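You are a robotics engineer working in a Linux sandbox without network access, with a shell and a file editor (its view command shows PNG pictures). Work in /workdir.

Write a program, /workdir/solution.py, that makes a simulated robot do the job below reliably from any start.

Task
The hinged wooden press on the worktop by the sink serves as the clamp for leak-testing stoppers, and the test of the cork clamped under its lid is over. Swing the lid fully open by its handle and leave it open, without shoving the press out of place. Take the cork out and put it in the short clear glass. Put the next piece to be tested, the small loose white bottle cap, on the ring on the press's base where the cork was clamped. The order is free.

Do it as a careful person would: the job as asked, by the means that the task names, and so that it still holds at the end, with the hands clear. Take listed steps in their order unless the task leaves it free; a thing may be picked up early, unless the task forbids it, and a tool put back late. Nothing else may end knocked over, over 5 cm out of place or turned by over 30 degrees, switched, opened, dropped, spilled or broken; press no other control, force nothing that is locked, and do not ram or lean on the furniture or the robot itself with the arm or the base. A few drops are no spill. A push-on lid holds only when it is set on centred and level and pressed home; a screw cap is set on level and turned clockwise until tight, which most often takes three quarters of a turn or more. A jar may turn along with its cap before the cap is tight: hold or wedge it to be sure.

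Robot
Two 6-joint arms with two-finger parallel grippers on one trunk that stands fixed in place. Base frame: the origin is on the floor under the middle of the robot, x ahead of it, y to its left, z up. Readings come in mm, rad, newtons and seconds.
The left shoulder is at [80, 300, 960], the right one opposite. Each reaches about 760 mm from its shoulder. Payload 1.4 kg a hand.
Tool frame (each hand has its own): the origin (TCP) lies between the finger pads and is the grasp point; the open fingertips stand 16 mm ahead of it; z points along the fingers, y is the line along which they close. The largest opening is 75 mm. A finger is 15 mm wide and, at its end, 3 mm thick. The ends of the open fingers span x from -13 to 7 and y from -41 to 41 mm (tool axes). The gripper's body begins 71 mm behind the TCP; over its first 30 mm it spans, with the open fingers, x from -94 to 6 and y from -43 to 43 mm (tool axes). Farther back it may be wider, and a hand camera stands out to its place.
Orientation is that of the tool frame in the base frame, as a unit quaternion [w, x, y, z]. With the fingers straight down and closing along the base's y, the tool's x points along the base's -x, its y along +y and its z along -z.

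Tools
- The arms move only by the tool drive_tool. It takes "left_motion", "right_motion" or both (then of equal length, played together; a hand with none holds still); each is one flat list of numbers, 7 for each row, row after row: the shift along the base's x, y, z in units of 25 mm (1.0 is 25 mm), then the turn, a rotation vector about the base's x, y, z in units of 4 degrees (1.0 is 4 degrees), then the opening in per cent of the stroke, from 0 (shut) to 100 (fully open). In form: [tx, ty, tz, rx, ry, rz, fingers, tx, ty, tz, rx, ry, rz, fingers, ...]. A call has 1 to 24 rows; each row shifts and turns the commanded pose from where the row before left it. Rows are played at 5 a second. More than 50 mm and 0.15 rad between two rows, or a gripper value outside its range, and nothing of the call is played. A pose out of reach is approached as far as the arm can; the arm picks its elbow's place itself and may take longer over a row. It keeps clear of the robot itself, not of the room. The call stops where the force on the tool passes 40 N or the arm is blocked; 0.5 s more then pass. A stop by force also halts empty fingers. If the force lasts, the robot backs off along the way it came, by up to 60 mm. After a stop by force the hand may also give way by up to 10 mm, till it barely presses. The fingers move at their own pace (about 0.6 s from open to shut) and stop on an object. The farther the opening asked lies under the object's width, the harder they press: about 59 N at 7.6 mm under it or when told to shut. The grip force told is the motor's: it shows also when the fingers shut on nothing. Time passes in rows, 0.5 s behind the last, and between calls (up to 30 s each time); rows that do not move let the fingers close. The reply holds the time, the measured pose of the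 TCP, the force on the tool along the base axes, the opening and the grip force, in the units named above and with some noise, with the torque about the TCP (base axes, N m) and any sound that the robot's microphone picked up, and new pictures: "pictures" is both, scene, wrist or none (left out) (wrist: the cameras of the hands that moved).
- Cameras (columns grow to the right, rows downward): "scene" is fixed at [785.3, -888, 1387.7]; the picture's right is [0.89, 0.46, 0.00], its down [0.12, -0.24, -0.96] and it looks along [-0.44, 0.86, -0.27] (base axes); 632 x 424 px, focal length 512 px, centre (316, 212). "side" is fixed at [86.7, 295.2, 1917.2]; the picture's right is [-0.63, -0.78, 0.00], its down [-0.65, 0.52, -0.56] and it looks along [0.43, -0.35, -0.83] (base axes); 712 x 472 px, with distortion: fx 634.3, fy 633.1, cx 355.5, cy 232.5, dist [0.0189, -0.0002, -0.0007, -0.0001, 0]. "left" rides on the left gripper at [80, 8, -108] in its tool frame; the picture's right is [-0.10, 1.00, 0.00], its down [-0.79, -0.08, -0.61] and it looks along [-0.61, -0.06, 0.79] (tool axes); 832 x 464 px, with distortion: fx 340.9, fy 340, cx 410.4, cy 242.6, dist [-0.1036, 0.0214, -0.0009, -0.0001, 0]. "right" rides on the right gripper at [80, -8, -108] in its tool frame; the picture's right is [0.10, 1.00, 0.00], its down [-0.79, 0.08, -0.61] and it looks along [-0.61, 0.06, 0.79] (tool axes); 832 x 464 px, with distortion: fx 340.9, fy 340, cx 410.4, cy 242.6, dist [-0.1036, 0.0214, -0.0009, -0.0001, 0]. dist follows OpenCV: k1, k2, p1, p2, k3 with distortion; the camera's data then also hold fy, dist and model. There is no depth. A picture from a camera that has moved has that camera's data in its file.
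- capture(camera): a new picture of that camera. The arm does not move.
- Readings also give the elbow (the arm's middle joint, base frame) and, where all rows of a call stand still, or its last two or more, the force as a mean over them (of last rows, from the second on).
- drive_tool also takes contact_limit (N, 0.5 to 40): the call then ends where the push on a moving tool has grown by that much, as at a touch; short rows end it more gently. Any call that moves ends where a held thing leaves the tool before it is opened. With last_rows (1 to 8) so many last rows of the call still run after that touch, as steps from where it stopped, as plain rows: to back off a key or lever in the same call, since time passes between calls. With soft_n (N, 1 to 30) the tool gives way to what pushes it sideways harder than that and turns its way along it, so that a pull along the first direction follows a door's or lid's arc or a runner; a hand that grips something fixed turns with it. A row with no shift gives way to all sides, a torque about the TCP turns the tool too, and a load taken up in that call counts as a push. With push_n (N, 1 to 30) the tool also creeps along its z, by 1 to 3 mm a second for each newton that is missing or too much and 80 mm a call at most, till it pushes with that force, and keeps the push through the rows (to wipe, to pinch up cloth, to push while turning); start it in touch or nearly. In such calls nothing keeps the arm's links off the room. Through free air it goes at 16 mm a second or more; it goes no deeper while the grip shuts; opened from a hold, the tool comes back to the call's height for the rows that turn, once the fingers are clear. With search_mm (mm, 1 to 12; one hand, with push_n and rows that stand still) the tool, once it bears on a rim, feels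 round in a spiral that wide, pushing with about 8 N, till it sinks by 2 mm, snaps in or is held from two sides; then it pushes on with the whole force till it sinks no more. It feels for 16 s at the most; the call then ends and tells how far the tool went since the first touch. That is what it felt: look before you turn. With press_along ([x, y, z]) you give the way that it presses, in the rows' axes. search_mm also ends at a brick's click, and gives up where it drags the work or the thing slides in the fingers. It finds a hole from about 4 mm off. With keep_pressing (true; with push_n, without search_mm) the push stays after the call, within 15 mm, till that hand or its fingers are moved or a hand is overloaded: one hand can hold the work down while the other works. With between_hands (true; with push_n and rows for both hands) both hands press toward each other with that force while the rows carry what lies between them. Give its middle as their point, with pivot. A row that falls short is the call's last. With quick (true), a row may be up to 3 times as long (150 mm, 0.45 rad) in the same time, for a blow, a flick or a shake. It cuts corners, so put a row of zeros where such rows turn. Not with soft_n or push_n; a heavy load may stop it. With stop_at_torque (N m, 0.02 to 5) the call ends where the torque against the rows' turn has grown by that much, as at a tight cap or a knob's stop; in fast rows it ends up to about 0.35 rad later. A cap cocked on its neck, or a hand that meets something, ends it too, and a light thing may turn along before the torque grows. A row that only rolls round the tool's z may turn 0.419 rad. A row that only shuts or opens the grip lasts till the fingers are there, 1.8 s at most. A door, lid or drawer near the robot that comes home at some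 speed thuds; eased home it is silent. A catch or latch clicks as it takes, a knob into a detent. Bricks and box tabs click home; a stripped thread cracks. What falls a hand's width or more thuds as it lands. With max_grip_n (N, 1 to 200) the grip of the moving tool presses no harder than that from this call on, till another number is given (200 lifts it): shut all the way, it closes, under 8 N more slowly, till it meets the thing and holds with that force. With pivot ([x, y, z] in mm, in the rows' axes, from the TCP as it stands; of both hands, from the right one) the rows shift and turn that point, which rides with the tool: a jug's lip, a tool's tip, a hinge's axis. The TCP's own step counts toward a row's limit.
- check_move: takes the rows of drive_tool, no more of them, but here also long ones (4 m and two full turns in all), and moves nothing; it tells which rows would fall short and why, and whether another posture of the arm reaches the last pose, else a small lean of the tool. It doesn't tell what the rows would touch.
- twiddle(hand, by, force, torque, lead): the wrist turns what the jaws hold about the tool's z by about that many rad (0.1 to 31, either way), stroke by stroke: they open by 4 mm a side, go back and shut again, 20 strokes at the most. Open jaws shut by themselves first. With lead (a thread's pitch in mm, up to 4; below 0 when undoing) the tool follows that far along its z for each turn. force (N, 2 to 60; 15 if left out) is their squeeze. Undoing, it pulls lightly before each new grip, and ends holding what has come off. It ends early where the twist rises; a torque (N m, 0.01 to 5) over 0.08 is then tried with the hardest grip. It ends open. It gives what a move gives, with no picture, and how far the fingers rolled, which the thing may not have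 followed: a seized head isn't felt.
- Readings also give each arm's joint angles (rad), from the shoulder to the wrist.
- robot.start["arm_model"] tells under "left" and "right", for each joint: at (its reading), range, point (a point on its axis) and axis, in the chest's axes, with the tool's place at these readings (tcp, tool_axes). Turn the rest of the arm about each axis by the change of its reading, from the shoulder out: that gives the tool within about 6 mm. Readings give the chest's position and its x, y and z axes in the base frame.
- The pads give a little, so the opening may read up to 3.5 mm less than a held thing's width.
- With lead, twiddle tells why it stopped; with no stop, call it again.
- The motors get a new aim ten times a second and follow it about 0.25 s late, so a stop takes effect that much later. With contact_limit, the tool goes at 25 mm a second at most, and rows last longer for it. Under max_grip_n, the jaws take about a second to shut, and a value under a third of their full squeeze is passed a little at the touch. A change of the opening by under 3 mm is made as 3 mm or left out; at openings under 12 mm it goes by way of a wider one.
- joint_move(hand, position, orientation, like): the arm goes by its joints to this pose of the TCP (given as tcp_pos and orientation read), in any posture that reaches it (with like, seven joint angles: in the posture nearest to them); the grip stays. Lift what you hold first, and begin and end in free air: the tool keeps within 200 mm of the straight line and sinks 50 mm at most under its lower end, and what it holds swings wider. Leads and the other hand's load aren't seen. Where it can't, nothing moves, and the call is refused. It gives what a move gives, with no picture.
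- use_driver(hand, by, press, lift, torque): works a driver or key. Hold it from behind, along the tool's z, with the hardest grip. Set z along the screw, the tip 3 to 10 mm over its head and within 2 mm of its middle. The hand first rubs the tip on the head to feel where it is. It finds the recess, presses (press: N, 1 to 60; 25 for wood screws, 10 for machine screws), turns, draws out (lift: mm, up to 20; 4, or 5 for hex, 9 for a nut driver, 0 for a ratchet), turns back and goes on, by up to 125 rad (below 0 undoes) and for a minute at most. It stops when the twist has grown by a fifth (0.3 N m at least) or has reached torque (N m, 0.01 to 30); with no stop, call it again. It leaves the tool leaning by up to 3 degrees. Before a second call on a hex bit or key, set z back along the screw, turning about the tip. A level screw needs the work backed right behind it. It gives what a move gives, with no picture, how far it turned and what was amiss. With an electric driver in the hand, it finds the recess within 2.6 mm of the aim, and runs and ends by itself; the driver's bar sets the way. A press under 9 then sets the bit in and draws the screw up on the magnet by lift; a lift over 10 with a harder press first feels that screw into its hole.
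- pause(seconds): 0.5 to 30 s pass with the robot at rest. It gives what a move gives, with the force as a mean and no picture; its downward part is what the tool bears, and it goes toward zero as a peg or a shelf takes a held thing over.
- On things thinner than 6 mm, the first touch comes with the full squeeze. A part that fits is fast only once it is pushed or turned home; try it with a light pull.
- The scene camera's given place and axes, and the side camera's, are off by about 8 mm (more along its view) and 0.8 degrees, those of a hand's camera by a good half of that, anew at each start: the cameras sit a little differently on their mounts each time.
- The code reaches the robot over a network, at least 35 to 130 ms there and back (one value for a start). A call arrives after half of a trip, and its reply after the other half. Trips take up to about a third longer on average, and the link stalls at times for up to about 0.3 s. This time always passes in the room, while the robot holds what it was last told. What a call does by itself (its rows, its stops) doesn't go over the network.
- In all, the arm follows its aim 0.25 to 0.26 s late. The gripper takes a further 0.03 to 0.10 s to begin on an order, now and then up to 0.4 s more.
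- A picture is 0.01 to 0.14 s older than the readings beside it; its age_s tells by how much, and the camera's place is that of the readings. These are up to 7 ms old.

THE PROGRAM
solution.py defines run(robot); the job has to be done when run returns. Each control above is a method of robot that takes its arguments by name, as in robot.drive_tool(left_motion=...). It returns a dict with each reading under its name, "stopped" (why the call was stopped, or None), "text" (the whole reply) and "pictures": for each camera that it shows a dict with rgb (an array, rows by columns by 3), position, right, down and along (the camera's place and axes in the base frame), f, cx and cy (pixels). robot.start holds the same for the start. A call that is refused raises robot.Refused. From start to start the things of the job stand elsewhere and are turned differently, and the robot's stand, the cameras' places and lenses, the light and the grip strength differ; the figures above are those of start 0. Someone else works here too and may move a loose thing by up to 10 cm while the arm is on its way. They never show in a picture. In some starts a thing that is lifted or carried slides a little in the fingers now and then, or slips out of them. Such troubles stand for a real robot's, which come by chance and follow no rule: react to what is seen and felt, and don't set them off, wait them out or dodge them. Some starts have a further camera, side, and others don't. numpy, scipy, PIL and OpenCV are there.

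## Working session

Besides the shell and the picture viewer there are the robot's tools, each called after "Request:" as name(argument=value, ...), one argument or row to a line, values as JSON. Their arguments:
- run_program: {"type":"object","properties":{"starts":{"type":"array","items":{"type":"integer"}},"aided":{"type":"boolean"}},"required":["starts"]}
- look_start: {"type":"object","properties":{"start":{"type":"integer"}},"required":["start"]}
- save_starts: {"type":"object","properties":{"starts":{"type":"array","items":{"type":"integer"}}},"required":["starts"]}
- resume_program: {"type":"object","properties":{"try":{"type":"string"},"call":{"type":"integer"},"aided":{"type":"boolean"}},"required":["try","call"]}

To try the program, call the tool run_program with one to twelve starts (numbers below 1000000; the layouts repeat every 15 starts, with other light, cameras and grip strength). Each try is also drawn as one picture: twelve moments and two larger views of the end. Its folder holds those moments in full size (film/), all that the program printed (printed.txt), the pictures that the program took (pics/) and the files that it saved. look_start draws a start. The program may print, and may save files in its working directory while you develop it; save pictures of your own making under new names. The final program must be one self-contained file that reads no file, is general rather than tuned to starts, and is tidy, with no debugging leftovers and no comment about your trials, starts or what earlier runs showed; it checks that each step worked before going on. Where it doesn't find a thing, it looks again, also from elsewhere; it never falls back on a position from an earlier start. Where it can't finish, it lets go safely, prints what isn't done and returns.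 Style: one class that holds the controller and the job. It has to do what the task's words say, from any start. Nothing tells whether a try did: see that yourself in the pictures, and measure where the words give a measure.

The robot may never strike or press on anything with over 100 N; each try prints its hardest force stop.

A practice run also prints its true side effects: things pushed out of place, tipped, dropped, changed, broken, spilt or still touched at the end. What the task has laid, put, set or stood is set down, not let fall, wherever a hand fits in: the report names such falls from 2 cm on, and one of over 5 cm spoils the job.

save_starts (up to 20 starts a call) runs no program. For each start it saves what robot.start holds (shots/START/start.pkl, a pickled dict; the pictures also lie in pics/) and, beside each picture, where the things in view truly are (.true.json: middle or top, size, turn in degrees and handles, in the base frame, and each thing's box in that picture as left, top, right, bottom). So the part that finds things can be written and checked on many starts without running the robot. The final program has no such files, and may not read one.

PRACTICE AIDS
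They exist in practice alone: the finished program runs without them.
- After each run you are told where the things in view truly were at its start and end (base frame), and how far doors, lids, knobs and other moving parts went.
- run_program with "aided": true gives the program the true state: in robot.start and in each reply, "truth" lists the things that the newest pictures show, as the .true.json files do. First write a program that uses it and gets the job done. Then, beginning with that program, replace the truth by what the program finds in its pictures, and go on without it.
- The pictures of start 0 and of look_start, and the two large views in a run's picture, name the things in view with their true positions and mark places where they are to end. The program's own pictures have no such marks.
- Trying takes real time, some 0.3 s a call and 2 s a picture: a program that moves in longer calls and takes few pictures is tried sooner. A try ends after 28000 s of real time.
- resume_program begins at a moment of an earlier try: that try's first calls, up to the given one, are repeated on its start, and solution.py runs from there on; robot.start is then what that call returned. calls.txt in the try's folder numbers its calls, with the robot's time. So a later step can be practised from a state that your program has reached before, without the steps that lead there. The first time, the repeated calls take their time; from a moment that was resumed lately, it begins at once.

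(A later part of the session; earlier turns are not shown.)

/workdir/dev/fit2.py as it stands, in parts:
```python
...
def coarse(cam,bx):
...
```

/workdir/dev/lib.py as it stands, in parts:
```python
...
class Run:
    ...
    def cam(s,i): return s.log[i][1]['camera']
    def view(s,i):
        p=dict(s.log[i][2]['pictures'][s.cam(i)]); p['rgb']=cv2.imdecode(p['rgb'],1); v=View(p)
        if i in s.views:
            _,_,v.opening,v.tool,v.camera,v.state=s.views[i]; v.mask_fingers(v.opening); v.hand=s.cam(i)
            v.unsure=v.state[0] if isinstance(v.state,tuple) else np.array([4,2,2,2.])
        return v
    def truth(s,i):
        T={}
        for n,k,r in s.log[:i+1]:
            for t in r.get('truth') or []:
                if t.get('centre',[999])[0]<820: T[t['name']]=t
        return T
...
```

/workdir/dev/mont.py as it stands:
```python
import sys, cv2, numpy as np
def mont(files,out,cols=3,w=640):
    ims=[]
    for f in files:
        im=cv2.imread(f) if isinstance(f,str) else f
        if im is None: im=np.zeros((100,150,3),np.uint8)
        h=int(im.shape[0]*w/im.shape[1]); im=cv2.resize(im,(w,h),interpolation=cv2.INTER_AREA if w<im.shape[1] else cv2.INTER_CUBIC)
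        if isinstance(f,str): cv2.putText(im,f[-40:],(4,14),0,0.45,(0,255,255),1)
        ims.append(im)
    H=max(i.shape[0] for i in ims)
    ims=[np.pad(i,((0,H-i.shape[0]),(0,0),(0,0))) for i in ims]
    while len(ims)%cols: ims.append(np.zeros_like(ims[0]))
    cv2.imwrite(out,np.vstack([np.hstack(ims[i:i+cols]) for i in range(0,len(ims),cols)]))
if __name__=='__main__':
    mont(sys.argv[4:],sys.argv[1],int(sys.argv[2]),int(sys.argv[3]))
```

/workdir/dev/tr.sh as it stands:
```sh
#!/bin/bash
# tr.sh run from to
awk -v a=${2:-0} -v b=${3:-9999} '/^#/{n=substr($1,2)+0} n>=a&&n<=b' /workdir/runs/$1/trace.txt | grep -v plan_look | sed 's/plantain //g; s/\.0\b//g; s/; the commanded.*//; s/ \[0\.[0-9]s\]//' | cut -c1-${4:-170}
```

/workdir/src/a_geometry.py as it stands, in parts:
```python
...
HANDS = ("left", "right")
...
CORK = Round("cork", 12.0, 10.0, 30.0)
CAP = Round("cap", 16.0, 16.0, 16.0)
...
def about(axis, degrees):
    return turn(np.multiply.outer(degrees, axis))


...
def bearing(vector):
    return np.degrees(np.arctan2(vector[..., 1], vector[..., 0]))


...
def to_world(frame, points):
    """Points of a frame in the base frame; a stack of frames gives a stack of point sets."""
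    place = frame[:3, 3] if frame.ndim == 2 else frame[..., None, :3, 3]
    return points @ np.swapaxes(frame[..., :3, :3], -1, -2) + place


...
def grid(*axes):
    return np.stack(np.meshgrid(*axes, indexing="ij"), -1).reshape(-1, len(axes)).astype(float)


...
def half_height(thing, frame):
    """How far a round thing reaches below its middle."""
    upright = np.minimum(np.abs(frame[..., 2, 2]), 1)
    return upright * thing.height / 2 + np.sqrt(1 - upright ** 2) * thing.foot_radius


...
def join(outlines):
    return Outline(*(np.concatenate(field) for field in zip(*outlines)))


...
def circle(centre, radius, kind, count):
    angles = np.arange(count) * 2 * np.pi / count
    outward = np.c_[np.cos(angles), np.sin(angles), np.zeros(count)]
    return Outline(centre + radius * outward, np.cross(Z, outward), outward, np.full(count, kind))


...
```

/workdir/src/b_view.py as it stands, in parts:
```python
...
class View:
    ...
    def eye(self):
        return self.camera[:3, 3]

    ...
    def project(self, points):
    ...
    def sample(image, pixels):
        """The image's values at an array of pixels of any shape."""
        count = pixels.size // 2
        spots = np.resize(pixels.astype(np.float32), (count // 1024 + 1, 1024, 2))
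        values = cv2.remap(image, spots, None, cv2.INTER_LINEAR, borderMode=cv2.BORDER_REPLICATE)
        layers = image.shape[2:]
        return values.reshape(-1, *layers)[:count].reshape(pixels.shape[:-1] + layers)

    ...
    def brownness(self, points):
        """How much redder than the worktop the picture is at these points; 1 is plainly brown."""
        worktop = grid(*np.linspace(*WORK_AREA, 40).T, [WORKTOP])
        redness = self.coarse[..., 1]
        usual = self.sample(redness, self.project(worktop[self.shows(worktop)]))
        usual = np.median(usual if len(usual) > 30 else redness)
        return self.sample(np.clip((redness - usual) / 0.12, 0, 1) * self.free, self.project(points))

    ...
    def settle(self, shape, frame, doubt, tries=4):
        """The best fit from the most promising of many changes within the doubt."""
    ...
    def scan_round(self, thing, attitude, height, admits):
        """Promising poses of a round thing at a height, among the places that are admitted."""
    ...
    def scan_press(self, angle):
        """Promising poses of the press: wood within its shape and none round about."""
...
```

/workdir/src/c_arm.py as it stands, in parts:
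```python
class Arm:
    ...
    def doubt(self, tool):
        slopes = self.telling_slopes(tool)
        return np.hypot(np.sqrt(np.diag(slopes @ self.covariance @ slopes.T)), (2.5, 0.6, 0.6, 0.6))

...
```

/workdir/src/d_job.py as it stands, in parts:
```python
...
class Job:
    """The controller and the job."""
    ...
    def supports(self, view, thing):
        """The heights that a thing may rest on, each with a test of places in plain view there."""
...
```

View /workdir/dev/m1.png

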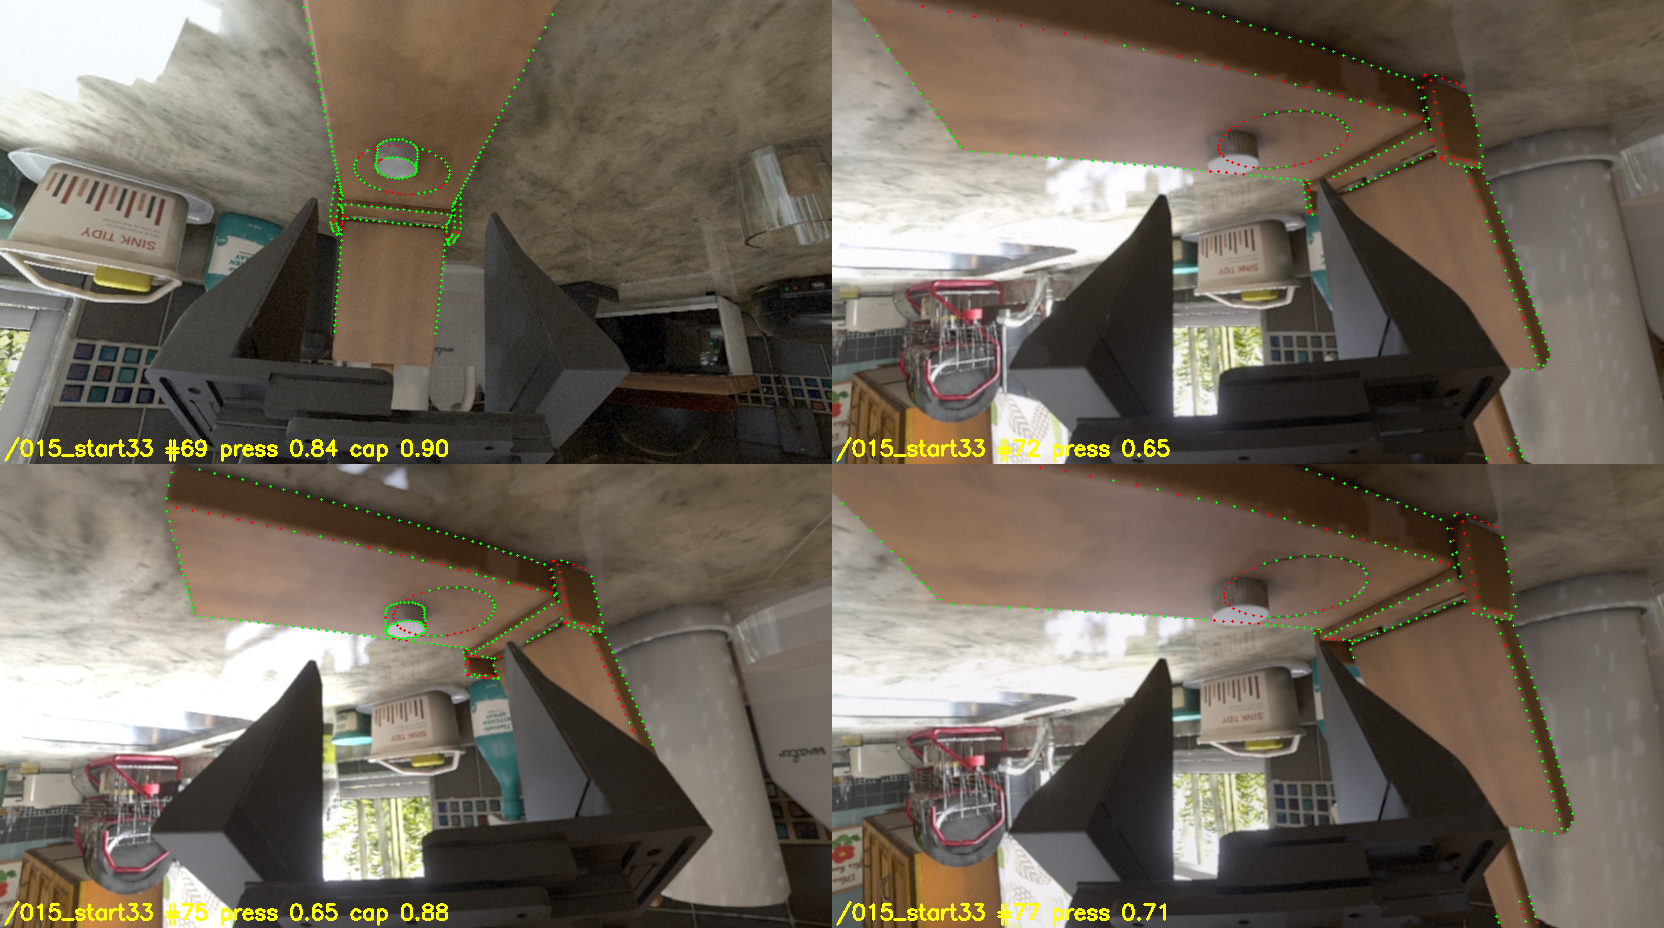

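```bash
cd /workdir/dev; nproc; cat > t15.py <<'E'
# all candidates for cork and cap in logged aided views, with features
from lib import *
from multiprocessing import Pool
ATT=[np.eye(3)]+list(about(Z,np.arange(0,180,22.5))@about(Y,90))
def feats(thing,m):
    v=m.view; c=m.frame[:3,3]
    mid=to_world(m.frame,grid(*[(-4,4)]*3)); top=c+grid((-4,0,4),(-4,0,4),[half_height(thing,m.frame)])
    around=c+circle(-Z*half_height(thing,m.frame),45,0,24).points
    L=lambda p:v.sample(v.coarse,v.project(p))
    return dict(bmid=v.brownness(mid).mean(),btop=v.brownness(top).mean(),top=np.median(L(top),0),mid=np.median(L(mid),0),around=np.median(L(around),0),all=np.median(v.coarse[v.free>0],0))
def one(a):
    name,i=a; R=Run(name); v=R.view(i); T=R.truth(i)
    j=Job.__new__(Job); _,j.press,j.lid,_,hold=v.state; j.places={}
    if j.press is None or hold: return []
    out=[]
    for thing,tn in ((CORK,'bottle cork'),(CAP,'lid')):
        for k,att in enumerate(ATT):
            for h,adm in j.supports(v,thing):
                for f in v.scan_round(thing,att,h+half_height(thing,att),adm):
                    m=v.settle(partial(round_outline,thing),f,v.doubt(6,8),2)
                    if m.score>0.45 and m.seen>.55:
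                        t=T.get(tn); d=np.linalg.norm(m.frame[:3,3]-t['centre']) if t else 999
                        out.append(dict(run=name,i=i,thing=thing.name,att=k,score=m.score,seen=m.seen,d=d,tilt=t and t.get('tilt'),frame=m.frame,camera=m.view.camera,dist=np.linalg.norm(m.frame[:3,3]-v.eye),**feats(thing,m)))
    return out
if __name__=='__main__':
    jobs=[]
    for d in sorted(sum([glob.glob(f'/workdir/runs/{a}*') for a in sys.argv[1:]],[])):
        n=d.split('/')[-1]; R=Run(n); jobs+=[(n,i) for i in R.caps if i in R.views and not R.views[i][5][4]]
    print(len(jobs)); cv2.setNumThreads(1)
    with Pool() as p: res=sum(p.map(one,jobs,1),[])
    pickle.dump(res,open('cands.pkl','wb')); print(len(res))
E
export OMP_NUM_THREADS=1 OPENBLAS_NUM_THREADS=1; time timeout 560 python3 t15.py 015_start33 015_start31
```

```text
2
51
1526
real	4m56.698s
user	9m37.622s
sys	0m9.005s
```

```bash
cd /workdir/dev; cat > t16.py <<'E'
from lib import *
np.set_printoptions(precision=2)
C=pickle.load(open('cands.pkl','rb'))
def row(c): return f"{c['run'][-7:]} #{c['i']} {c['thing']} att{c['att']} s{c['score']:.2f} seen{c['seen']:.2f} d{c['d']:.0f} dist{c['dist']:.0f} bmid{c['bmid']:.2f} btop{c['btop']:.2f} top{c['top'][:3]} ard{c['around'][:3]} at {c['frame'][:3,3].round()}"
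for th in ('cap','cork'):
    best={}
    for c in C:
        if c['thing']==th:
            k=(c['run'],c['i'],c['d']<25)
            if k not in best or c['score']>best[k]['score']: best[k]=c
    print('TRUE'); [print(row(c)) for k,c in list(best.items()) if k[2]][:0]
    print('FALSE'); [print(row(c)) for c in sorted([c for k,c in best.items() if not k[2]],key=lambda c:-c['score'])[:14]]
E
python3 t16.py | cut -c1-170
```

```text
TRUE
start31 #6 cap att0 s0.78 seen1.00 d15 dist403 bmid0.00 btop0.00 top[226.18   0.03   0.06] ard[141.62   0.09   0.16] at [ 520. -265.  927.]
start31 #70 cap att0 s0.71 seen1.00 d4 dist209 bmid0.00 btop0.00 top[204.43   0.04   0.06] ard[128.11   0.09   0.16] at [ 521. -254.  927.]
start31 #72 cap att0 s0.68 seen1.00 d2 dist182 bmid0.00 btop0.00 top[199.29   0.04   0.06] ard[136.52   0.09   0.16] at [ 521. -251.  927.]
start31 #74 cap att0 s0.72 seen1.00 d3 dist159 bmid0.00 btop0.00 top[181.25   0.04   0.06] ard[122.74   0.09   0.16] at [ 522. -249.  927.]
start31 #76 cap att0 s0.71 seen1.00 d1 dist142 bmid0.00 btop0.00 top[182.38   0.04   0.06] ard[107.42   0.08   0.15] at [ 520. -249.  927.]
start31 #90 cap att0 s0.92 seen1.00 d8 dist283 bmid0.00 btop0.00 top[206.29   0.05   0.07] ard[117.54   0.38   0.44] at [602.   2. 956.]
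start33 #6 cap att0 s0.81 seen1.00 d10 dist412 bmid0.00 btop0.00 top[241.96  -0.04  -0.01] ard[166.06  -0.02   0.05] at [ 529. -255.  928.]
start33 #8 cap att0 s0.80 seen0.83 d24 dist409 bmid0.10 btop0.00 top[260.09  -0.01  -0.01] ard[174.91   0.02   0.03] at [ 540. -262.  927.]
start33 #10 cap att0 s0.76 seen0.90 d20 dist399 bmid0.00 btop0.00 top[242.22  -0.    -0.01] ard[156.42   0.05   0.08] at [ 537. -261.  927.]
start33 #22 cap att0 s0.74 seen1.00 d14 dist436 bmid0.11 btop0.00 top[261.03  -0.    -0.01] ard[184.95   0.04   0.08] at [ 532. -257.  928.]
start33 #26 cap att0 s0.67 seen1.00 d16 dist385 bmid0.11 btop0.00 top[265.43   0.    -0.  ] ard[186.09   0.04   0.08] at [ 533. -260.  928.]
start33 #28 cap att0 s0.54 seen1.00 d11 dist361 bmid0.15 btop0.00 top[266.3   0.    0. ] ard[193.83   0.04   0.09] at [ 531. -253.  929.]
start33 #51 cap att0 s0.80 seen1.00 d9 dist208 bmid0.02 btop0.00 top[214.82  -0.05  -0.01] ard[145.41  -0.01   0.08] at [ 525. -243.  927.]
start33 #53 cap att0 s0.79 seen1.00 d12 dist185 bmid0.09 btop0.00 top[230.72  -0.05  -0.01] ard[144.5   -0.01   0.07] at [ 524. -239.  926.]
start33 #55 cap att0 s0.81 seen1.00 d13 dist160 bmid0.03 btop0.00 top[198.52  -0.05  -0.01] ard[108.85  -0.01   0.09] at [ 523. -238.  927.]
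start33 #69 cap att0 s0.90 seen1.00 d10 dist276 bmid0.00 btop0.00 top[117.43  -0.01   0.01] ard[73.12  0.3   0.36] at [570.  -2. 955.]
start33 #72 cap att0 s0.90 seen1.00 d17 dist222 bmid0.47 btop0.00 top[158.55   0.    -0.04] ard[96.34  0.21  0.11] at [585. -21. 954.]
start33 #75 cap att0 s0.88 seen1.00 d16 dist283 bmid0.35 btop0.00 top[179.59   0.    -0.04] ard[105.84   0.22   0.12] at [585. -20. 955.]
start33 #77 cap att0 s0.87 seen1.00 d16 dist201 bmid0.52 btop0.00 top[155.89   0.    -0.04] ard[92.91  0.2   0.1 ] at [585. -20. 955.]
start33 #80 cap att0 s0.88 seen1.00 d15 dist262 bmid0.36 btop0.00 top[152.75   0.01  -0.02] ard[94.07  0.22  0.12] at [584. -19. 955.]
start33 #82 cap att0 s0.84 seen1.00 d15 dist201 bmid0.49 btop0.00 top[152.61   0.    -0.04] ard[91.69  0.21  0.11] at [584. -20. 955.]
start33 #85 cap att0 s0.85 seen1.00 d15 dist264 bmid0.32 btop0.00 top[153.81   0.01  -0.03] ard[95.51  0.22  0.12] at [584. -20. 954.]
start33 #87 cap att0 s0.85 seen1.00 d16 dist202 bmid0.48 btop0.00 top[161.93   0.    -0.04] ard[97.51  0.21  0.11] at [584. -20. 955.]
start33 #90 cap att0 s0.89 seen1.00 d14 dist265 bmid0.32 btop0.00 top[151.61   0.    -0.03] ard[90.43  0.23  0.13] at [583. -19. 955.]
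start33 #92 cap att0 s0.86 seen1.00 d15 dist203 bmid0.49 btop0.00 top[165.13   0.    -0.04] ard[99.26  0.22  0.12] at [584. -19. 955.]
start33 #95 cap att0 s0.85 seen1.00 d14 dist263 bmid0.34 btop0.00 top[150.78   0.01  -0.03] ard[92.47  0.22  0.12] at [583. -19. 955.]
start33 #97 cap att0 s0.87 seen1.00 d15 dist199 bmid0.49 btop0.00 top[161.21   0.    -0.04] ard[96.    0.21  0.11] at [584. -19. 955.]
FALSE
start31 #41 cap att0 s0.93 seen1.00 d47 dist482 bmid0.04 btop0.00 top[264.68  -0.     0.02] ard[205.36   0.07   0.15] at [ 477. -270.  928.]
start31 #22 cap att0 s0.92 seen1.00 d42 dist467 bmid0.10 btop0.00 top[265.61   0.     0.  ] ard[214.89   0.07   0.15] at [ 483. -271.  927.]
start31 #11 cap att0 s0.89 seen0.86 d47 dist432 bmid0.00 btop0.00 top[260.25   0.     0.04] ard[161.32   0.08   0.17] at [ 481. -277.  927.]
start31 #47 cap att0 s0.88 seen1.00 d48 dist395 bmid0.15 btop0.00 top[264.27   0.     0.01] ard[197.16   0.07   0.15] at [ 474. -265.  927.]
start31 #26 cap att0 s0.88 seen1.00 d48 dist403 bmid0.12 btop0.00 top[265.61   0.     0.  ] ard[195.92   0.08   0.16] at [ 477. -271.  928.]
start31 #43 cap att0 s0.85 seen1.00 d49 dist434 bmid0.14 btop0.00 top[265.9   0.    0. ] ard[212.45   0.07   0.15] at [ 475. -269.  928.]
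start31 #28 cap att0 s0.84 seen1.00 d49 dist389 bmid0.15 btop0.00 top[265.01   0.     0.01] ard[187.23   0.08   0.16] at [ 476. -272.  927.]
start31 #45 cap att0 s0.80 seen1.00 d49 dist415 bmid0.16 btop0.00 top[265.93   0.     0.  ] ard[220.38   0.07   0.15] at [ 474. -266.  928.]
start31 #30 cap att0 s0.79 seen1.00 d47 dist363 bmid0.18 btop0.00 top[265.5   0.    0. ] ard[199.22   0.08   0.16] at [ 475. -265.  928.]
start33 #69 cap att5 s0.76 seen1.00 d366 dist454 bmid0.00 btop0.00 top[105.    -0.02   0.05] ard[57.01  0.11  0.24] at [384. 302. 935.]
start33 #8 cap att5 s0.69 seen0.83 d182 dist348 bmid0.05 btop0.04 top[150.2    0.02   0.05] ard[161.8    0.06   0.05] at [ 646. -119.  936.]
start31 #90 cap att5 s0.69 seen1.00 d287 dist448 bmid0.59 btop0.58 top[96.05  0.27  0.37] ard[88.63  0.21  0.32] at [506. 280. 935.]
start33 #24 cap att5 s0.67 seen1.00 d553 dist319 bmid0.00 btop0.00 top[97.2   0.06  0.1 ] ard[67.22  0.14  0.23] at [421. 294. 937.]
start33 #22 cap att5 s0.67 seen1.00 d314 dist417 bmid1.00 btop1.00 top[61.74  0.3   0.31] ard[70.04  0.27  0.26] at [753. -39. 937.]
TRUE
start31 #22 cork att4 s0.52 seen1.00 d19 dist303 bmid0.93 btop1.00 top[169.76   0.19   0.19] ard[124.37   0.27   0.25] at [579.  15. 960.]
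start31 #24 cork att5 s0.64 seen1.00 d5 dist473 bmid0.00 btop0.00 top[192.59   0.13   0.17] ard[187.51   0.15   0.15] at [596.   6. 961.]
start31 #26 cork att5 s0.58 seen1.00 d8 dist236 bmid0.90 btop1.00 top[93.41  0.3   0.31] ard[117.96   0.27   0.26] at [591.   5. 960.]
start31 #28 cork att7 s0.60 seen0.90 d24 dist239 bmid0.90 btop0.00 top[52.85  0.21  0.28] ard[81.25  0.28  0.3 ] at [621.  11. 963.]
start31 #30 cork att4 s0.67 seen0.88 d14 dist204 bmid0.91 btop1.00 top[56.48  0.39  0.38] ard[107.23   0.27   0.24] at [604.  -2. 959.]
start31 #32 cork att4 s0.57 seen0.89 d17 dist166 bmid0.40 btop0.78 top[76.42  0.37  0.35] ard[114.9    0.24   0.22] at [581.  12. 956.]
start31 #47 cork att5 s0.54 seen0.94 d24 dist175 bmid0.65 btop0.59 top[166.43   0.16   0.15] ard[67.63  0.27  0.36] at [536.  39. 961.]
start31 #51 cork att4 s0.64 seen0.79 d9 dist190 bmid0.64 btop0.89 top[76.11  0.37  0.36] ard[98.07  0.27  0.25] at [563.  23. 960.]
start31 #90 cork att0 s0.63 seen1.00 d12 dist429 bmid0.51 btop0.37 top[108.13   0.24   0.33] ard[85.04  0.21  0.32] at [501. 262. 939.]
start33 #22 cork att0 s0.91 seen1.00 d15 dist274 bmid1.00 btop1.00 top[69.49  0.26  0.34] ard[75.28  0.28  0.22] at [611.   5. 961.]
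start33 #26 cork att0 s0.92 seen1.00 d16 dist205 bmid1.00 btop1.00 top[69.35  0.25  0.34] ard[72.7   0.29  0.23] at [612.   3. 962.]
start33 #28 cork att0 s0.91 seen1.00 d16 dist179 bmid1.00 btop1.00 top[65.16  0.26  0.34] ard[78.49  0.29  0.21] at [611.   4. 963.]
start33 #30 cork att0 s0.88 seen1.00 d15 dist154 bmid1.00 btop1.00 top[53.07  0.26  0.33] ard[79.93  0.27  0.17] at [611.   5. 963.]
start33 #32 cork att0 s0.89 seen1.00 d15 dist138 bmid1.00 btop1.00 top[38.57  0.27  0.33] ard[69.92  0.27  0.18] at [611.   6. 963.]
start33 #48 cork att0 s0.54 seen1.00 d20 dist292 bmid0.91 btop0.73 top[68.32  0.24  0.33] ard[70.48  0.16  0.25] at [384. 267. 935.]
start33 #69 cork att5 s0.66 seen0.85 d24 dist446 bmid0.53 btop0.57 top[62.68  0.19  0.31] ard[61.63  0.12  0.25] at [362. 292. 932.]
FALSE
start31 #39 cork att0 s0.95 seen1.00 d33 dist442 bmid1.00 btop0.64 top[143.21   0.25   0.37] ard[166.37   0.16   0.15] at [535.   9. 960.]
start31 #41 cork att0 s0.95 seen1.00 d38 dist285 bmid1.00 btop1.00 top[122.5    0.27   0.4 ] ard[130.91   0.22   0.21] at [525.  14. 962.]
start31 #47 cork att0 s0.93 seen1.00 d39 dist174 bmid1.00 btop1.00 top[109.38   0.26   0.39] ard[137.5    0.19   0.17] at [523.  17. 962.]
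start31 #30 cork att0 s0.93 seen1.00 d38 dist173 bmid1.00 btop1.00 top[104.3    0.25   0.39] ard[164.89   0.15   0.14] at [563.  -8. 962.]
start31 #43 cork att0 s0.93 seen1.00 d39 dist223 bmid1.00 btop1.00 top[131.37   0.27   0.41] ard[146.61   0.2    0.19] at [523.  16. 962.]
start31 #22 cork att0 s0.93 seen1.00 d35 dist303 bmid1.00 btop1.00 top[125.15   0.27   0.42] ard[152.25   0.19   0.18] at [567.  -8. 961.]
start31 #26 cork att0 s0.92 seen1.00 d39 dist219 bmid1.00 btop1.00 top[117.76   0.27   0.43] ard[157.63   0.16   0.16] at [563.  -8. 962.]
start31 #51 cork att0 s0.91 seen1.00 d39 dist159 bmid1.00 btop1.00 top[102.74   0.25   0.37] ard[136.75   0.19   0.17] at [523.  17. 963.]
start31 #45 cork att0 s0.91 seen1.00 d39 dist201 bmid1.00 btop1.00 top[132.02   0.27   0.4 ] ard[149.81   0.2    0.18] at [523.  16. 961.]
start31 #28 cork att0 s0.91 seen1.00 d39 dist197 bmid1.00 btop1.00 top[110.96   0.27   0.41] ard[153.58   0.16   0.15] at [562.  -7. 963.]
start31 #32 cork att0 s0.90 seen1.00 d38 dist158 bmid1.00 btop1.00 top[96.19  0.25  0.38] ard[169.58   0.13   0.13] at [563.  -7. 963.]
start31 #24 cork att0 s0.87 seen1.00 d33 dist459 bmid1.00 btop0.63 top[143.51   0.25   0.38] ard[208.33   0.13   0.13] at [567.  -3. 963.]
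start31 #67 cork att0 s0.77 seen1.00 d27 dist318 bmid0.90 btop0.74 top[103.03   0.26   0.4 ] ard[99.57  0.18  0.31] at [468. 253. 937.]
start31 #5 cork att5 s0.76 seen1.00 d209 dist427 bmid1.00 btop0.52 top[120.51   0.23   0.2 ] ard[120.58   0.13   0.19] at [391. -14. 938.]
```

```bash
cd /workdir/dev; cat > t17.py <<'E'
from lib import *
for d in sorted(sum([glob.glob(f'/workdir/runs/{a}*') for a in sys.argv[1:]],[])):
    R=Run(d.split('/')[-1]); P=[(e[0],R.cam(e[0]),e[3][:3,3],e[5]) for e in R.ev if e[1]=='press']
    s=d.split('/')[-1]; last=None; true=np.array([677,56+50*(int(s.split('start')[1])%15==12)])
    for i,c,p,sc in P:
        if c!=last: s+=f' | {c[0]}{c[1]}#{i} {np.int32(p[:2]-true)}'
        last=c
    print(s[:170])
E
python3 t17.py 012 013 014 015; ./tr.sh 015_start31 4 14 170; grep -B3 "glass none" ../runs/014_start104/trace.txt | cut -c1-150
```

```text
012_start16 | sc#3 [-12   0] | si#4 [ 2 -2] | le#5 [ 7 -3] | ri#6 [-1  0] | le#8 [-22  -1] | ri#54 [-1  9]
012_start17 | si#4 [-17   2] | le#5 [10  0] | ri#6 [-1 -2] | le#8 [6 4] | ri#59 [10  2]
012_start18 | sc#3 [9 0] | si#4 [-15   6] | le#5 [ 9 -2] | ri#6 [ 5 -5] | le#8 [19  3] | ri#82 [7 3]
012_start20 | sc#3 [-7  9] | si#4 [ 8 -3] | le#5 [ 2 -1] | ri#6 [ 3 -6] | le#8 [  3 -11] | ri#57 [4 1]
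012_start21 | sc#3 [-14   7] | si#4 [-5 -9] | le#5 [ 0 -3] | ri#6 [7 2] | le#8 [-2 -6] | ri#54 [ 6 -6]
012_start23 | sc#3 [-4  0] | si#4 [-19   7] | le#5 [ 0 -4] | ri#6 [-5 -2] | le#8 [-22  -2] | ri#55 [ 8 -3]
013_start18 | sc#3 [10  0] | si#4 [-4 -5] | le#5 [ 6 -4] | ri#6 [ 1 -8] | le#9 [13  3] | ri#54 [6 2]
013_start24 | sc#3 [-1  0] | si#4 [-8 -7] | le#5 [ 6 -3] | ri#6 [4 0] | le#9 [4 9] | ri#57 [-3  3]
013_start25 | sc#3 [-24   1] | si#4 [ 3 -4] | le#5 [2 0] | ri#6 [ 0 -1] | le#9 [ 0 -7] | ri#52 [3 0]
013_start27 | sc#3 [ 2 -6] | si#4 [-1 16] | le#5 [ 5 -1] | ri#6 [2 0] | le#9 [-11   0] | ri#51 [-1  6]
014_start100 | sc#3 [  7 -13] | si#4 [4 5] | le#5 [7 0] | ri#6 [ 3 -3] | le#8 [ 2 -5] | ri#51 [ 6 -4]
014_start101 | sc#3 [0 1] | si#4 [-6  4] | le#5 [ 5 -2] | ri#6 [ 1 -2] | le#8 [0 0] | ri#57 [ 8 -2]
014_start102 | sc#3 [  0 -12] | si#4 [-1 -6] | le#5 [ 4 -4] | ri#6 [ 3 -1] | le#9 [-10  -3] | ri#58 [2 3]
014_start103 | sc#3 [  5 -15] | si#4 [ -1 -11] | le#5 [ 3 -3] | ri#6 [ 5 -5] | le#8 [11 -1] | ri#50 [10 -2]
014_start104 | sc#3 [-10   0] | si#4 [ 13 -12] | le#5 [ 4 -3] | ri#6 [-2 -3] | le#8 [ 0 -2] | ri#55 [ 1 -5]
014_start105 | sc#3 [17  6] | si#4 [-1 -6] | le#5 [ 7 -3] | ri#6 [11 -3] | le#8 [ 7 -5] | ri#51 [21  1]
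014_start106 | sc#3 [-21 -12] | si#4 [ 6 -4] | le#5 [ 0 -6] | ri#6 [-1 -4] | le#9 [-28  -3] | ri#54 [2 4]
014_start107 | sc#3 [ 2 -6] | si#4 [ 3 -1] | le#5 [ 6 -4] | ri#6 [8 1] | le#8 [13  2] | ri#57 [13  0]
014_start108 | sc#3 [-16  14] | si#4 [ 2 -1] | le#5 [ 7 -3] | ri#6 [ 1 -3] | le#8 [18  5] | ri#50 [6 5]
014_start109 | sc#3 [ 15 -15] | si#4 [2 5] | le#5 [ 7 -4] | ri#6 [ 7 -5] | le#9 [13  0] | ri#55 [ 4 -5]
014_start110 | sc#3 [-4  0] | si#4 [-8  6] | le#5 [5 1] | ri#6 [ 2 -1] | le#9 [ 5 -7] | ri#63 [3 3]
014_start111 | sc#3 [ 0 13] | si#4 [-14  -1] | le#5 [5 2] | ri#6 [0 1] | le#8 [4 4] | ri#55 [ 5 -4]
015_start30 | sc#3 [-4  1] | si#4 [ 15 -18] | le#5 [10  0] | ri#6 [8 0] | le#8 [8 0] | ri#53 [16  4]
015_start31 | sc#3 [ 22 -40] | si#4 [ 2 -4] | le#5 [  2 -17] | ri#6 [  9 -18] | le#9 [-26 -15] | ri#70 [12 -8]
015_start32 | sc#3 [-16  26] | si#4 [6 9] | le#5 [7 2] | ri#6 [ 0 -3] | le#8 [13  6] | ri#51 [13  3] | le#68 [8 2]
015_start33 | sc#3 [18  1] | si#4 [-14  10] | le#5 [ 8 -4] | ri#6 [ 5 -4] | le#8 [19  4] | ri#51 [5 3] | le#72 [12 -7]
015_start34 | sc#3 [ -3 -11] | si#4 [-1 -9] | le#5 [ 1 -6] | ri#6 [13  2] | le#9 [6 0] | ri#53 [ 6 -6]
015_start35 | sc#3 [0 3] | si#4 [7 2] | le#5 [7 3] | ri#6 [ 9 -2] | le#9 [ 8 -4] | ri#25 [9 0] | le#42 [18 -8] | ri#64 [ 0 -1]
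015_start36 | sc#3 [-9 -3] | le#5 [7 1] | ri#6 [6 3] | le#9 [0 1] | ri#58 [ 5 -7]
015_start37 | sc#3 [ 1 -8] | si#4 [-6  7] | le#5 [ 2 -3] | ri#6 [ 0 -1] | le#9 [-13  -7] | ri#51 [ 4 -7] | le#71 [-10  -5]
#4 capture side 
    spot_press press #3 score 0.58 seen 1.00 at [699.6  15.1 924.5] up 1 yaw -154 [1.8s]
    spot_press press #4 score 0.84 seen 1.00 at [680.   51.2 927.5] up 1 yaw -150.5 [1.8s]
#5 capture left 
    sight_press press #5 score 0.71 seen 0.67 at [679.4  38.4 941.3] up 1 yaw -152.3 lid 14.5 offs [ 0.4  1.9  1.8  1.9 -0.  -0.5]
    sight glass #5 score 0.74 seen 0.92 at [489.5 255.4 956.8] up 1 yaw 174.2
    sight cap none
#6 capture right 
    sight_press press #6 score 0.68 seen 0.68 at [686.6  37.4 921. ] up 1 yaw -152.2 lid 14.5 offs [ 0.2  0.2 -0.1  0.6  0.9 -1. ]
    sight cap #6 score 0.78 seen 1.00 at [ 519.8 -264.7  927.2] up 1 yaw -177
    plan_swing left cost 1.20 goal [-68.8   2.4 251.9] lean 104 head 126
    plan_swing right cost inf goal [-63.4  -3.  236.4] lean 85 head -89
#7 t15.7 left rows 13 pos [438.3, 139.1, 1077] F [0.7, 1, 3.2] open 45.8 0.1  
#8 t18.9 left rows 13 pos [456.9, -11.2, 1079.2] F [-0.3, 1.6, 1.7] open 45.8 0.1  
#9 capture left 
    sight_press press #9 score 0.71 seen 0.50 at [650.7  40.1 917.1] up 1 yaw -152.2 lid 14.5 offs [1.2 0.9 1.9 3.1 0.2 0.1]
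    plan_swing left cost 0.50 goal [-65.    2.5 236.9] lean 96 head 123
#10 t20.9 left rows 2 pos [443.4, -11.1, 1070.2] F [3.2, -2.9, 0.8] open 45.8 0.1   err [-0.7  0.4 -0.8]
#11 capture left 
    sight_press press #11 score 0.68 seen 0.49 at [645.7  39.4 919.7] up 1 yaw -152.2 lid 14.5 offs [ 1.1  0.8  1.9  3.6  0.1 -0.1]
#12 t22.7 left rows 4 pos [468.7, -35.4, 1065.4] F [-3.2, 3.9, 0.3] open 45.8 0.1   err [ 1.2 -0.3  2. ]
#13 capture left 
    sight_press press #13 score 0.67 seen 0.44 at [644.2  39.8 918.4] up 1 yaw -152.1 lid 14.5 offs [ 1.2  0.5  2.   3.8  0.  -0.1]
#14 t24.6 left rows 3 pos [482.1, -54.5, 1055.5] F [-4.8, 4.1, -0.9] open 45.8 0.1   err [ 0.  -0.2 -0.1] err [ 0.  -0.2 -0.1]
    spot_press press #4 score 0.84 seen 1.00 at [690.9  43.2 915. ] up 1.0 yaw -150.0 [2.4s]
#5 capture left 
    sight_press press #5 score 0.69 seen 0.74 at [681.6  52.5 930.6] up 1.0 yaw -150.2 lid 14.5 offs [ 0.4  1.1  0.5  1.9  0.  -0.5] [0.4s]
    sight glass none [0.4s]
    sight cap none [0.5s]
#6 capture right 
    sight_press press #6 score 0.67 seen 0.63 at [674.9  52.6 917.3] up 1.0 yaw -150.2 lid 14.5 offs [ 0.2 -0.3 -0.1 -0.6  1.6 -1.5] [0.7s]
    sight glass none [0.4s]
```

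```bash
cd /workdir/dev; cp -r ../src src_v2; cat > t18.py <<'E'
# press search in the fixed cameras' logged pictures: error of yaw, and what a second settle gains
from lib import *
from multiprocessing import Pool
def one(name):
    R=Run(name); out=[]
    j=Job.__new__(Job)
    for i in R.caps[:2]:
        if R.cam(i) in HANDS: continue
        v=R.view(i); shape,doubt=partial(press_outline,14.5),v.doubt(12,6)
        ms=[v.settle(shape,f,doubt,2) for f in v.scan_press(14.5)]; ms=[m for m in ms if m.seen>.5]
        m=max(ms,key=lambda m:m.score); s=f'{name} {R.cam(i)[:2]}'
        for k in range(4):
            s+=f' | {m.score:.2f} {bearing(m.frame[:3,0])+150:5.1f}'
            m=v.settle(shape,m.frame,doubt)
        out.append(s)
    return '   '.join(out)
if __name__=='__main__':
    names=[d.split('/')[-1] for d in sorted(sum([glob.glob(f'/workdir/runs/{a}*') for a in sys.argv[1:]],[]))]
    cv2.setNumThreads(1)
    with Pool() as p: print('\n'.join(p.map(one,names,1)))
E
export OMP_NUM_THREADS=1 OPENBLAS_NUM_THREADS=1; time python3 t18.py 012 014 015
```

```text
012_start16 sc | 0.76   1.0 | 0.77   0.8 | 0.77   0.8 | 0.77   0.8   012_start16 si | 0.83  -0.7 | 0.83  -0.5 | 0.83  -0.4 | 0.83  -0.4
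012_start17 sc | 0.37 181.5 | 0.38 181.2 | 0.38 181.0 | 0.39 181.5   012_start17 si | 0.74   0.3 | 0.74   0.2 | 0.74   0.2 | 0.74   0.2
012_start18 sc | 0.69  -0.9 | 0.70  -0.8 | 0.70  -0.6 | 0.70  -0.6   012_start18 si | 0.73   0.6 | 0.72   0.1 | 0.72  -0.1 | 0.73  -0.1
012_start20 sc | 0.73  -1.1 | 0.73  -0.5 | 0.73  -0.4 | 0.74  -0.4   012_start20 si | 0.80  -0.8 | 0.81  -0.5 | 0.81  -0.5 | 0.81  -0.5
012_start21 sc | 0.74   0.2 | 0.75   0.3 | 0.74   0.3 | 0.74   0.3   012_start21 si | 0.83  -0.9 | 0.83  -0.5 | 0.83  -0.5 | 0.83  -0.5
012_start23 sc | 0.65  -1.8 | 0.73  -0.1 | 0.73   0.1 | 0.73   0.2   012_start23 si | 0.76   0.5 | 0.77   0.5 | 0.77   0.4 | 0.77   0.4
014_start100 sc | 0.77  -0.6 | 0.77  -0.4 | 0.77  -0.3 | 0.77  -0.2   014_start100 si | 0.82   0.3 | 0.82   0.4 | 0.82   0.4 | 0.82   0.4
014_start101 sc | 0.72   0.4 | 0.72   0.1 | 0.72   0.1 | 0.72   0.1   014_start101 si | 0.65  -1.2 | 0.65  -0.3 | 0.66  -0.4 | 0.65  -0.5
014_start102 sc | 0.72  -0.6 | 0.73  -0.4 | 0.73  -0.3 | 0.73  -0.2   014_start102 si | 0.70  -0.1 | 0.69   0.1 | 0.69   0.1 | 0.69   0.1
014_start103 sc | 0.71  -1.4 | 0.73  -1.2 | 0.74  -1.1 | 0.74  -1.0   014_start103 si | 0.81   0.1 | 0.81   0.2 | 0.82   0.2 | 0.82   0.2
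014_start104 sc | 0.77  -0.7 | 0.77  -0.2 | 0.77  -0.0 | 0.77   0.1   014_start104 si | 0.84   0.0 | 0.84   0.0 | 0.84  -0.0 | 0.84  -0.0
014_start105 sc | 0.82  -1.2 | 0.82  -1.0 | 0.83  -0.9 | 0.82  -0.9   014_start105 si | 0.78  -0.4 | 0.79  -0.4 | 0.80  -0.3 | 0.80  -0.3
014_start106 sc | 0.73   0.3 | 0.74   0.4 | 0.74   0.5 | 0.74   0.6   014_start106 si | 0.85  -0.6 | 0.85  -0.4 | 0.85  -0.3 | 0.85  -0.3
014_start107 sc | 0.80  -0.7 | 0.81  -0.6 | 0.81  -0.5 | 0.81  -0.4   014_start107 si | 0.83  -0.6 | 0.83  -0.2 | 0.83  -0.2 | 0.83  -0.2
014_start108 sc | 0.79  -0.0 | 0.79  -0.1 | 0.79   0.0 | 0.79   0.0   014_start108 si | 0.81   0.0 | 0.81   0.1 | 0.81   0.1 | 0.81   0.1
014_start109 sc | 0.73  -1.5 | 0.73  -1.0 | 0.73  -0.9 | 0.73  -0.8   014_start109 si | 0.82  -0.4 | 0.82  -0.4 | 0.82  -0.4 | 0.82  -0.5
014_start110 sc | 0.84  -0.1 | 0.84   0.1 | 0.84   0.2 | 0.84   0.3   014_start110 si | 0.75   0.0 | 0.75   0.0 | 0.76   0.1 | 0.76   0.1
014_start111 sc | 0.71  -0.6 | 0.73  -0.3 | 0.73  -0.1 | 0.73   0.0   014_start111 si | 0.72   1.1 | 0.71   0.7 | 0.71   0.6 | 0.71   0.5
015_start30 sc | 0.75  -0.5 | 0.75  -0.2 | 0.75  -0.0 | 0.76   0.1   015_start30 si | 0.70   0.2 | 0.70   0.2 | 0.70   0.2 | 0.69   0.1
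015_start31 sc | 0.39 -12.1 | 0.58  -4.0 | 0.73  -0.9 | 0.74  -0.7   015_start31 si | 0.83  -0.8 | 0.84  -0.5 | 0.84  -0.5 | 0.84  -0.5
015_start32 sc | 0.73   0.3 | 0.74  -0.1 | 0.74  -0.2 | 0.74  -0.3   015_start32 si | 0.81   0.2 | 0.81  -0.0 | 0.81  -0.1 | 0.81  -0.1
015_start33 sc | 0.73  -0.3 | 0.74  -0.4 | 0.74  -0.4 | 0.74  -0.4   015_start33 si | 0.68   0.6 | 0.68   0.2 | 0.68   0.0 | 0.68  -0.1
015_start34 sc | 0.74  -0.5 | 0.74  -0.4 | 0.74  -0.3 | 0.74  -0.3   015_start34 si | 0.85  -0.7 | 0.83  -0.3 | 0.83  -0.3 | 0.83  -0.3
015_start35 sc | 0.73  -0.1 | 0.74  -0.1 | 0.73   0.1 | 0.74   0.2   015_start35 si | 0.36  -6.1 | 0.81  -0.2 | 0.82  -0.2 | 0.82  -0.2
015_start36 sc | 0.70  -0.3 | 0.71   0.1 | 0.71   0.3 | 0.72   0.4   015_start36 si | 0.14 189.6 | 0.18 197.1 | 0.18 197.4 | 0.21 203.2
015_start37 sc | 0.76  -0.0 | 0.76   0.2 | 0.77   0.3 | 0.77   0.3   015_start37 si | 0.82  -0.9 | 0.82  -0.4 | 0.83  -0.2 | 0.83  -0.2
real	1m8.490s
user	2m3.403s
sys	0m7.521s
```

```bash
cd /workdir/dev; cat > t19.py <<'E'
from lib import *
ims=[]
for name,i in (('012_start17',3),('015_start36',4),('015_start31',3),('015_start35',4)):
    R=Run(name); v=R.view(i)
    im=np.ascontiguousarray(v.rgb[...,::-1].astype(np.uint8))
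    fs=v.scan_press(14.5); print(name,[(np.int32(f[:2,3]),int(bearing(f[:3,0]))) for f in fs])
    pts=grid(np.arange(325,760,3),np.arange(-620,620,3),[940]); b=v.brownness(pts); q=np.int32(v.project(pts))
    im2=im.copy()
    for (x,y),k in zip(q,b):
        if 0<=x<im.shape[1] and 0<=y<im.shape[0]: im2[y,x]=(255*k,255*k,255*k)
    ims+=[im,im2]
mont(ims,'m1.png',4,470)
E
python3 t19.py; for s in $(seq 0 19); do ls ../shots/$s/pics | grep -c side; done | tr '\n' ' '
```

```text
012_start17 [(array([824, 325], dtype=int32), -176), (array([425, -52], dtype=int32), 24), (array([ 491, -121], dtype=int32), 64), (array([470, -70], dtype=int32), 31), (array([724, -37], dtype=int32), 152), (array([800, 349], dtype=int32), -176)]
015_start36 [(array([821, 290], dtype=int32), 136), (array([792, 435], dtype=int32), -160), (array([397, 214], dtype=int32), 40), (array([748, 441], dtype=int32), -152), (array([593, 389], dtype=int32), -136), (array([654, 468], dtype=int32), -55)]
015_start31 [(array([704, -22], dtype=int32), -176), (array([421, -26], dtype=int32), -40), (array([394, -53], dtype=int32), -15), (array([449,  29], dtype=int32), -72), (array([ 394, -118], dtype=int32), 15), (array([ 630, -138], dtype=int32), 144)]
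015_start35 [(array([656,  85], dtype=int32), -176), (array([740, 140], dtype=int32), 88), (array([ 503, -121], dtype=int32), 64), (array([ 488, -111], dtype=int32), 88), (array([445, -61], dtype=int32), 40), (array([797, 333], dtype=int32), -167)]
3 3 3 3 3 3 3 3 3 3 3 3 3 3 3 3 3 3 3 3 
```

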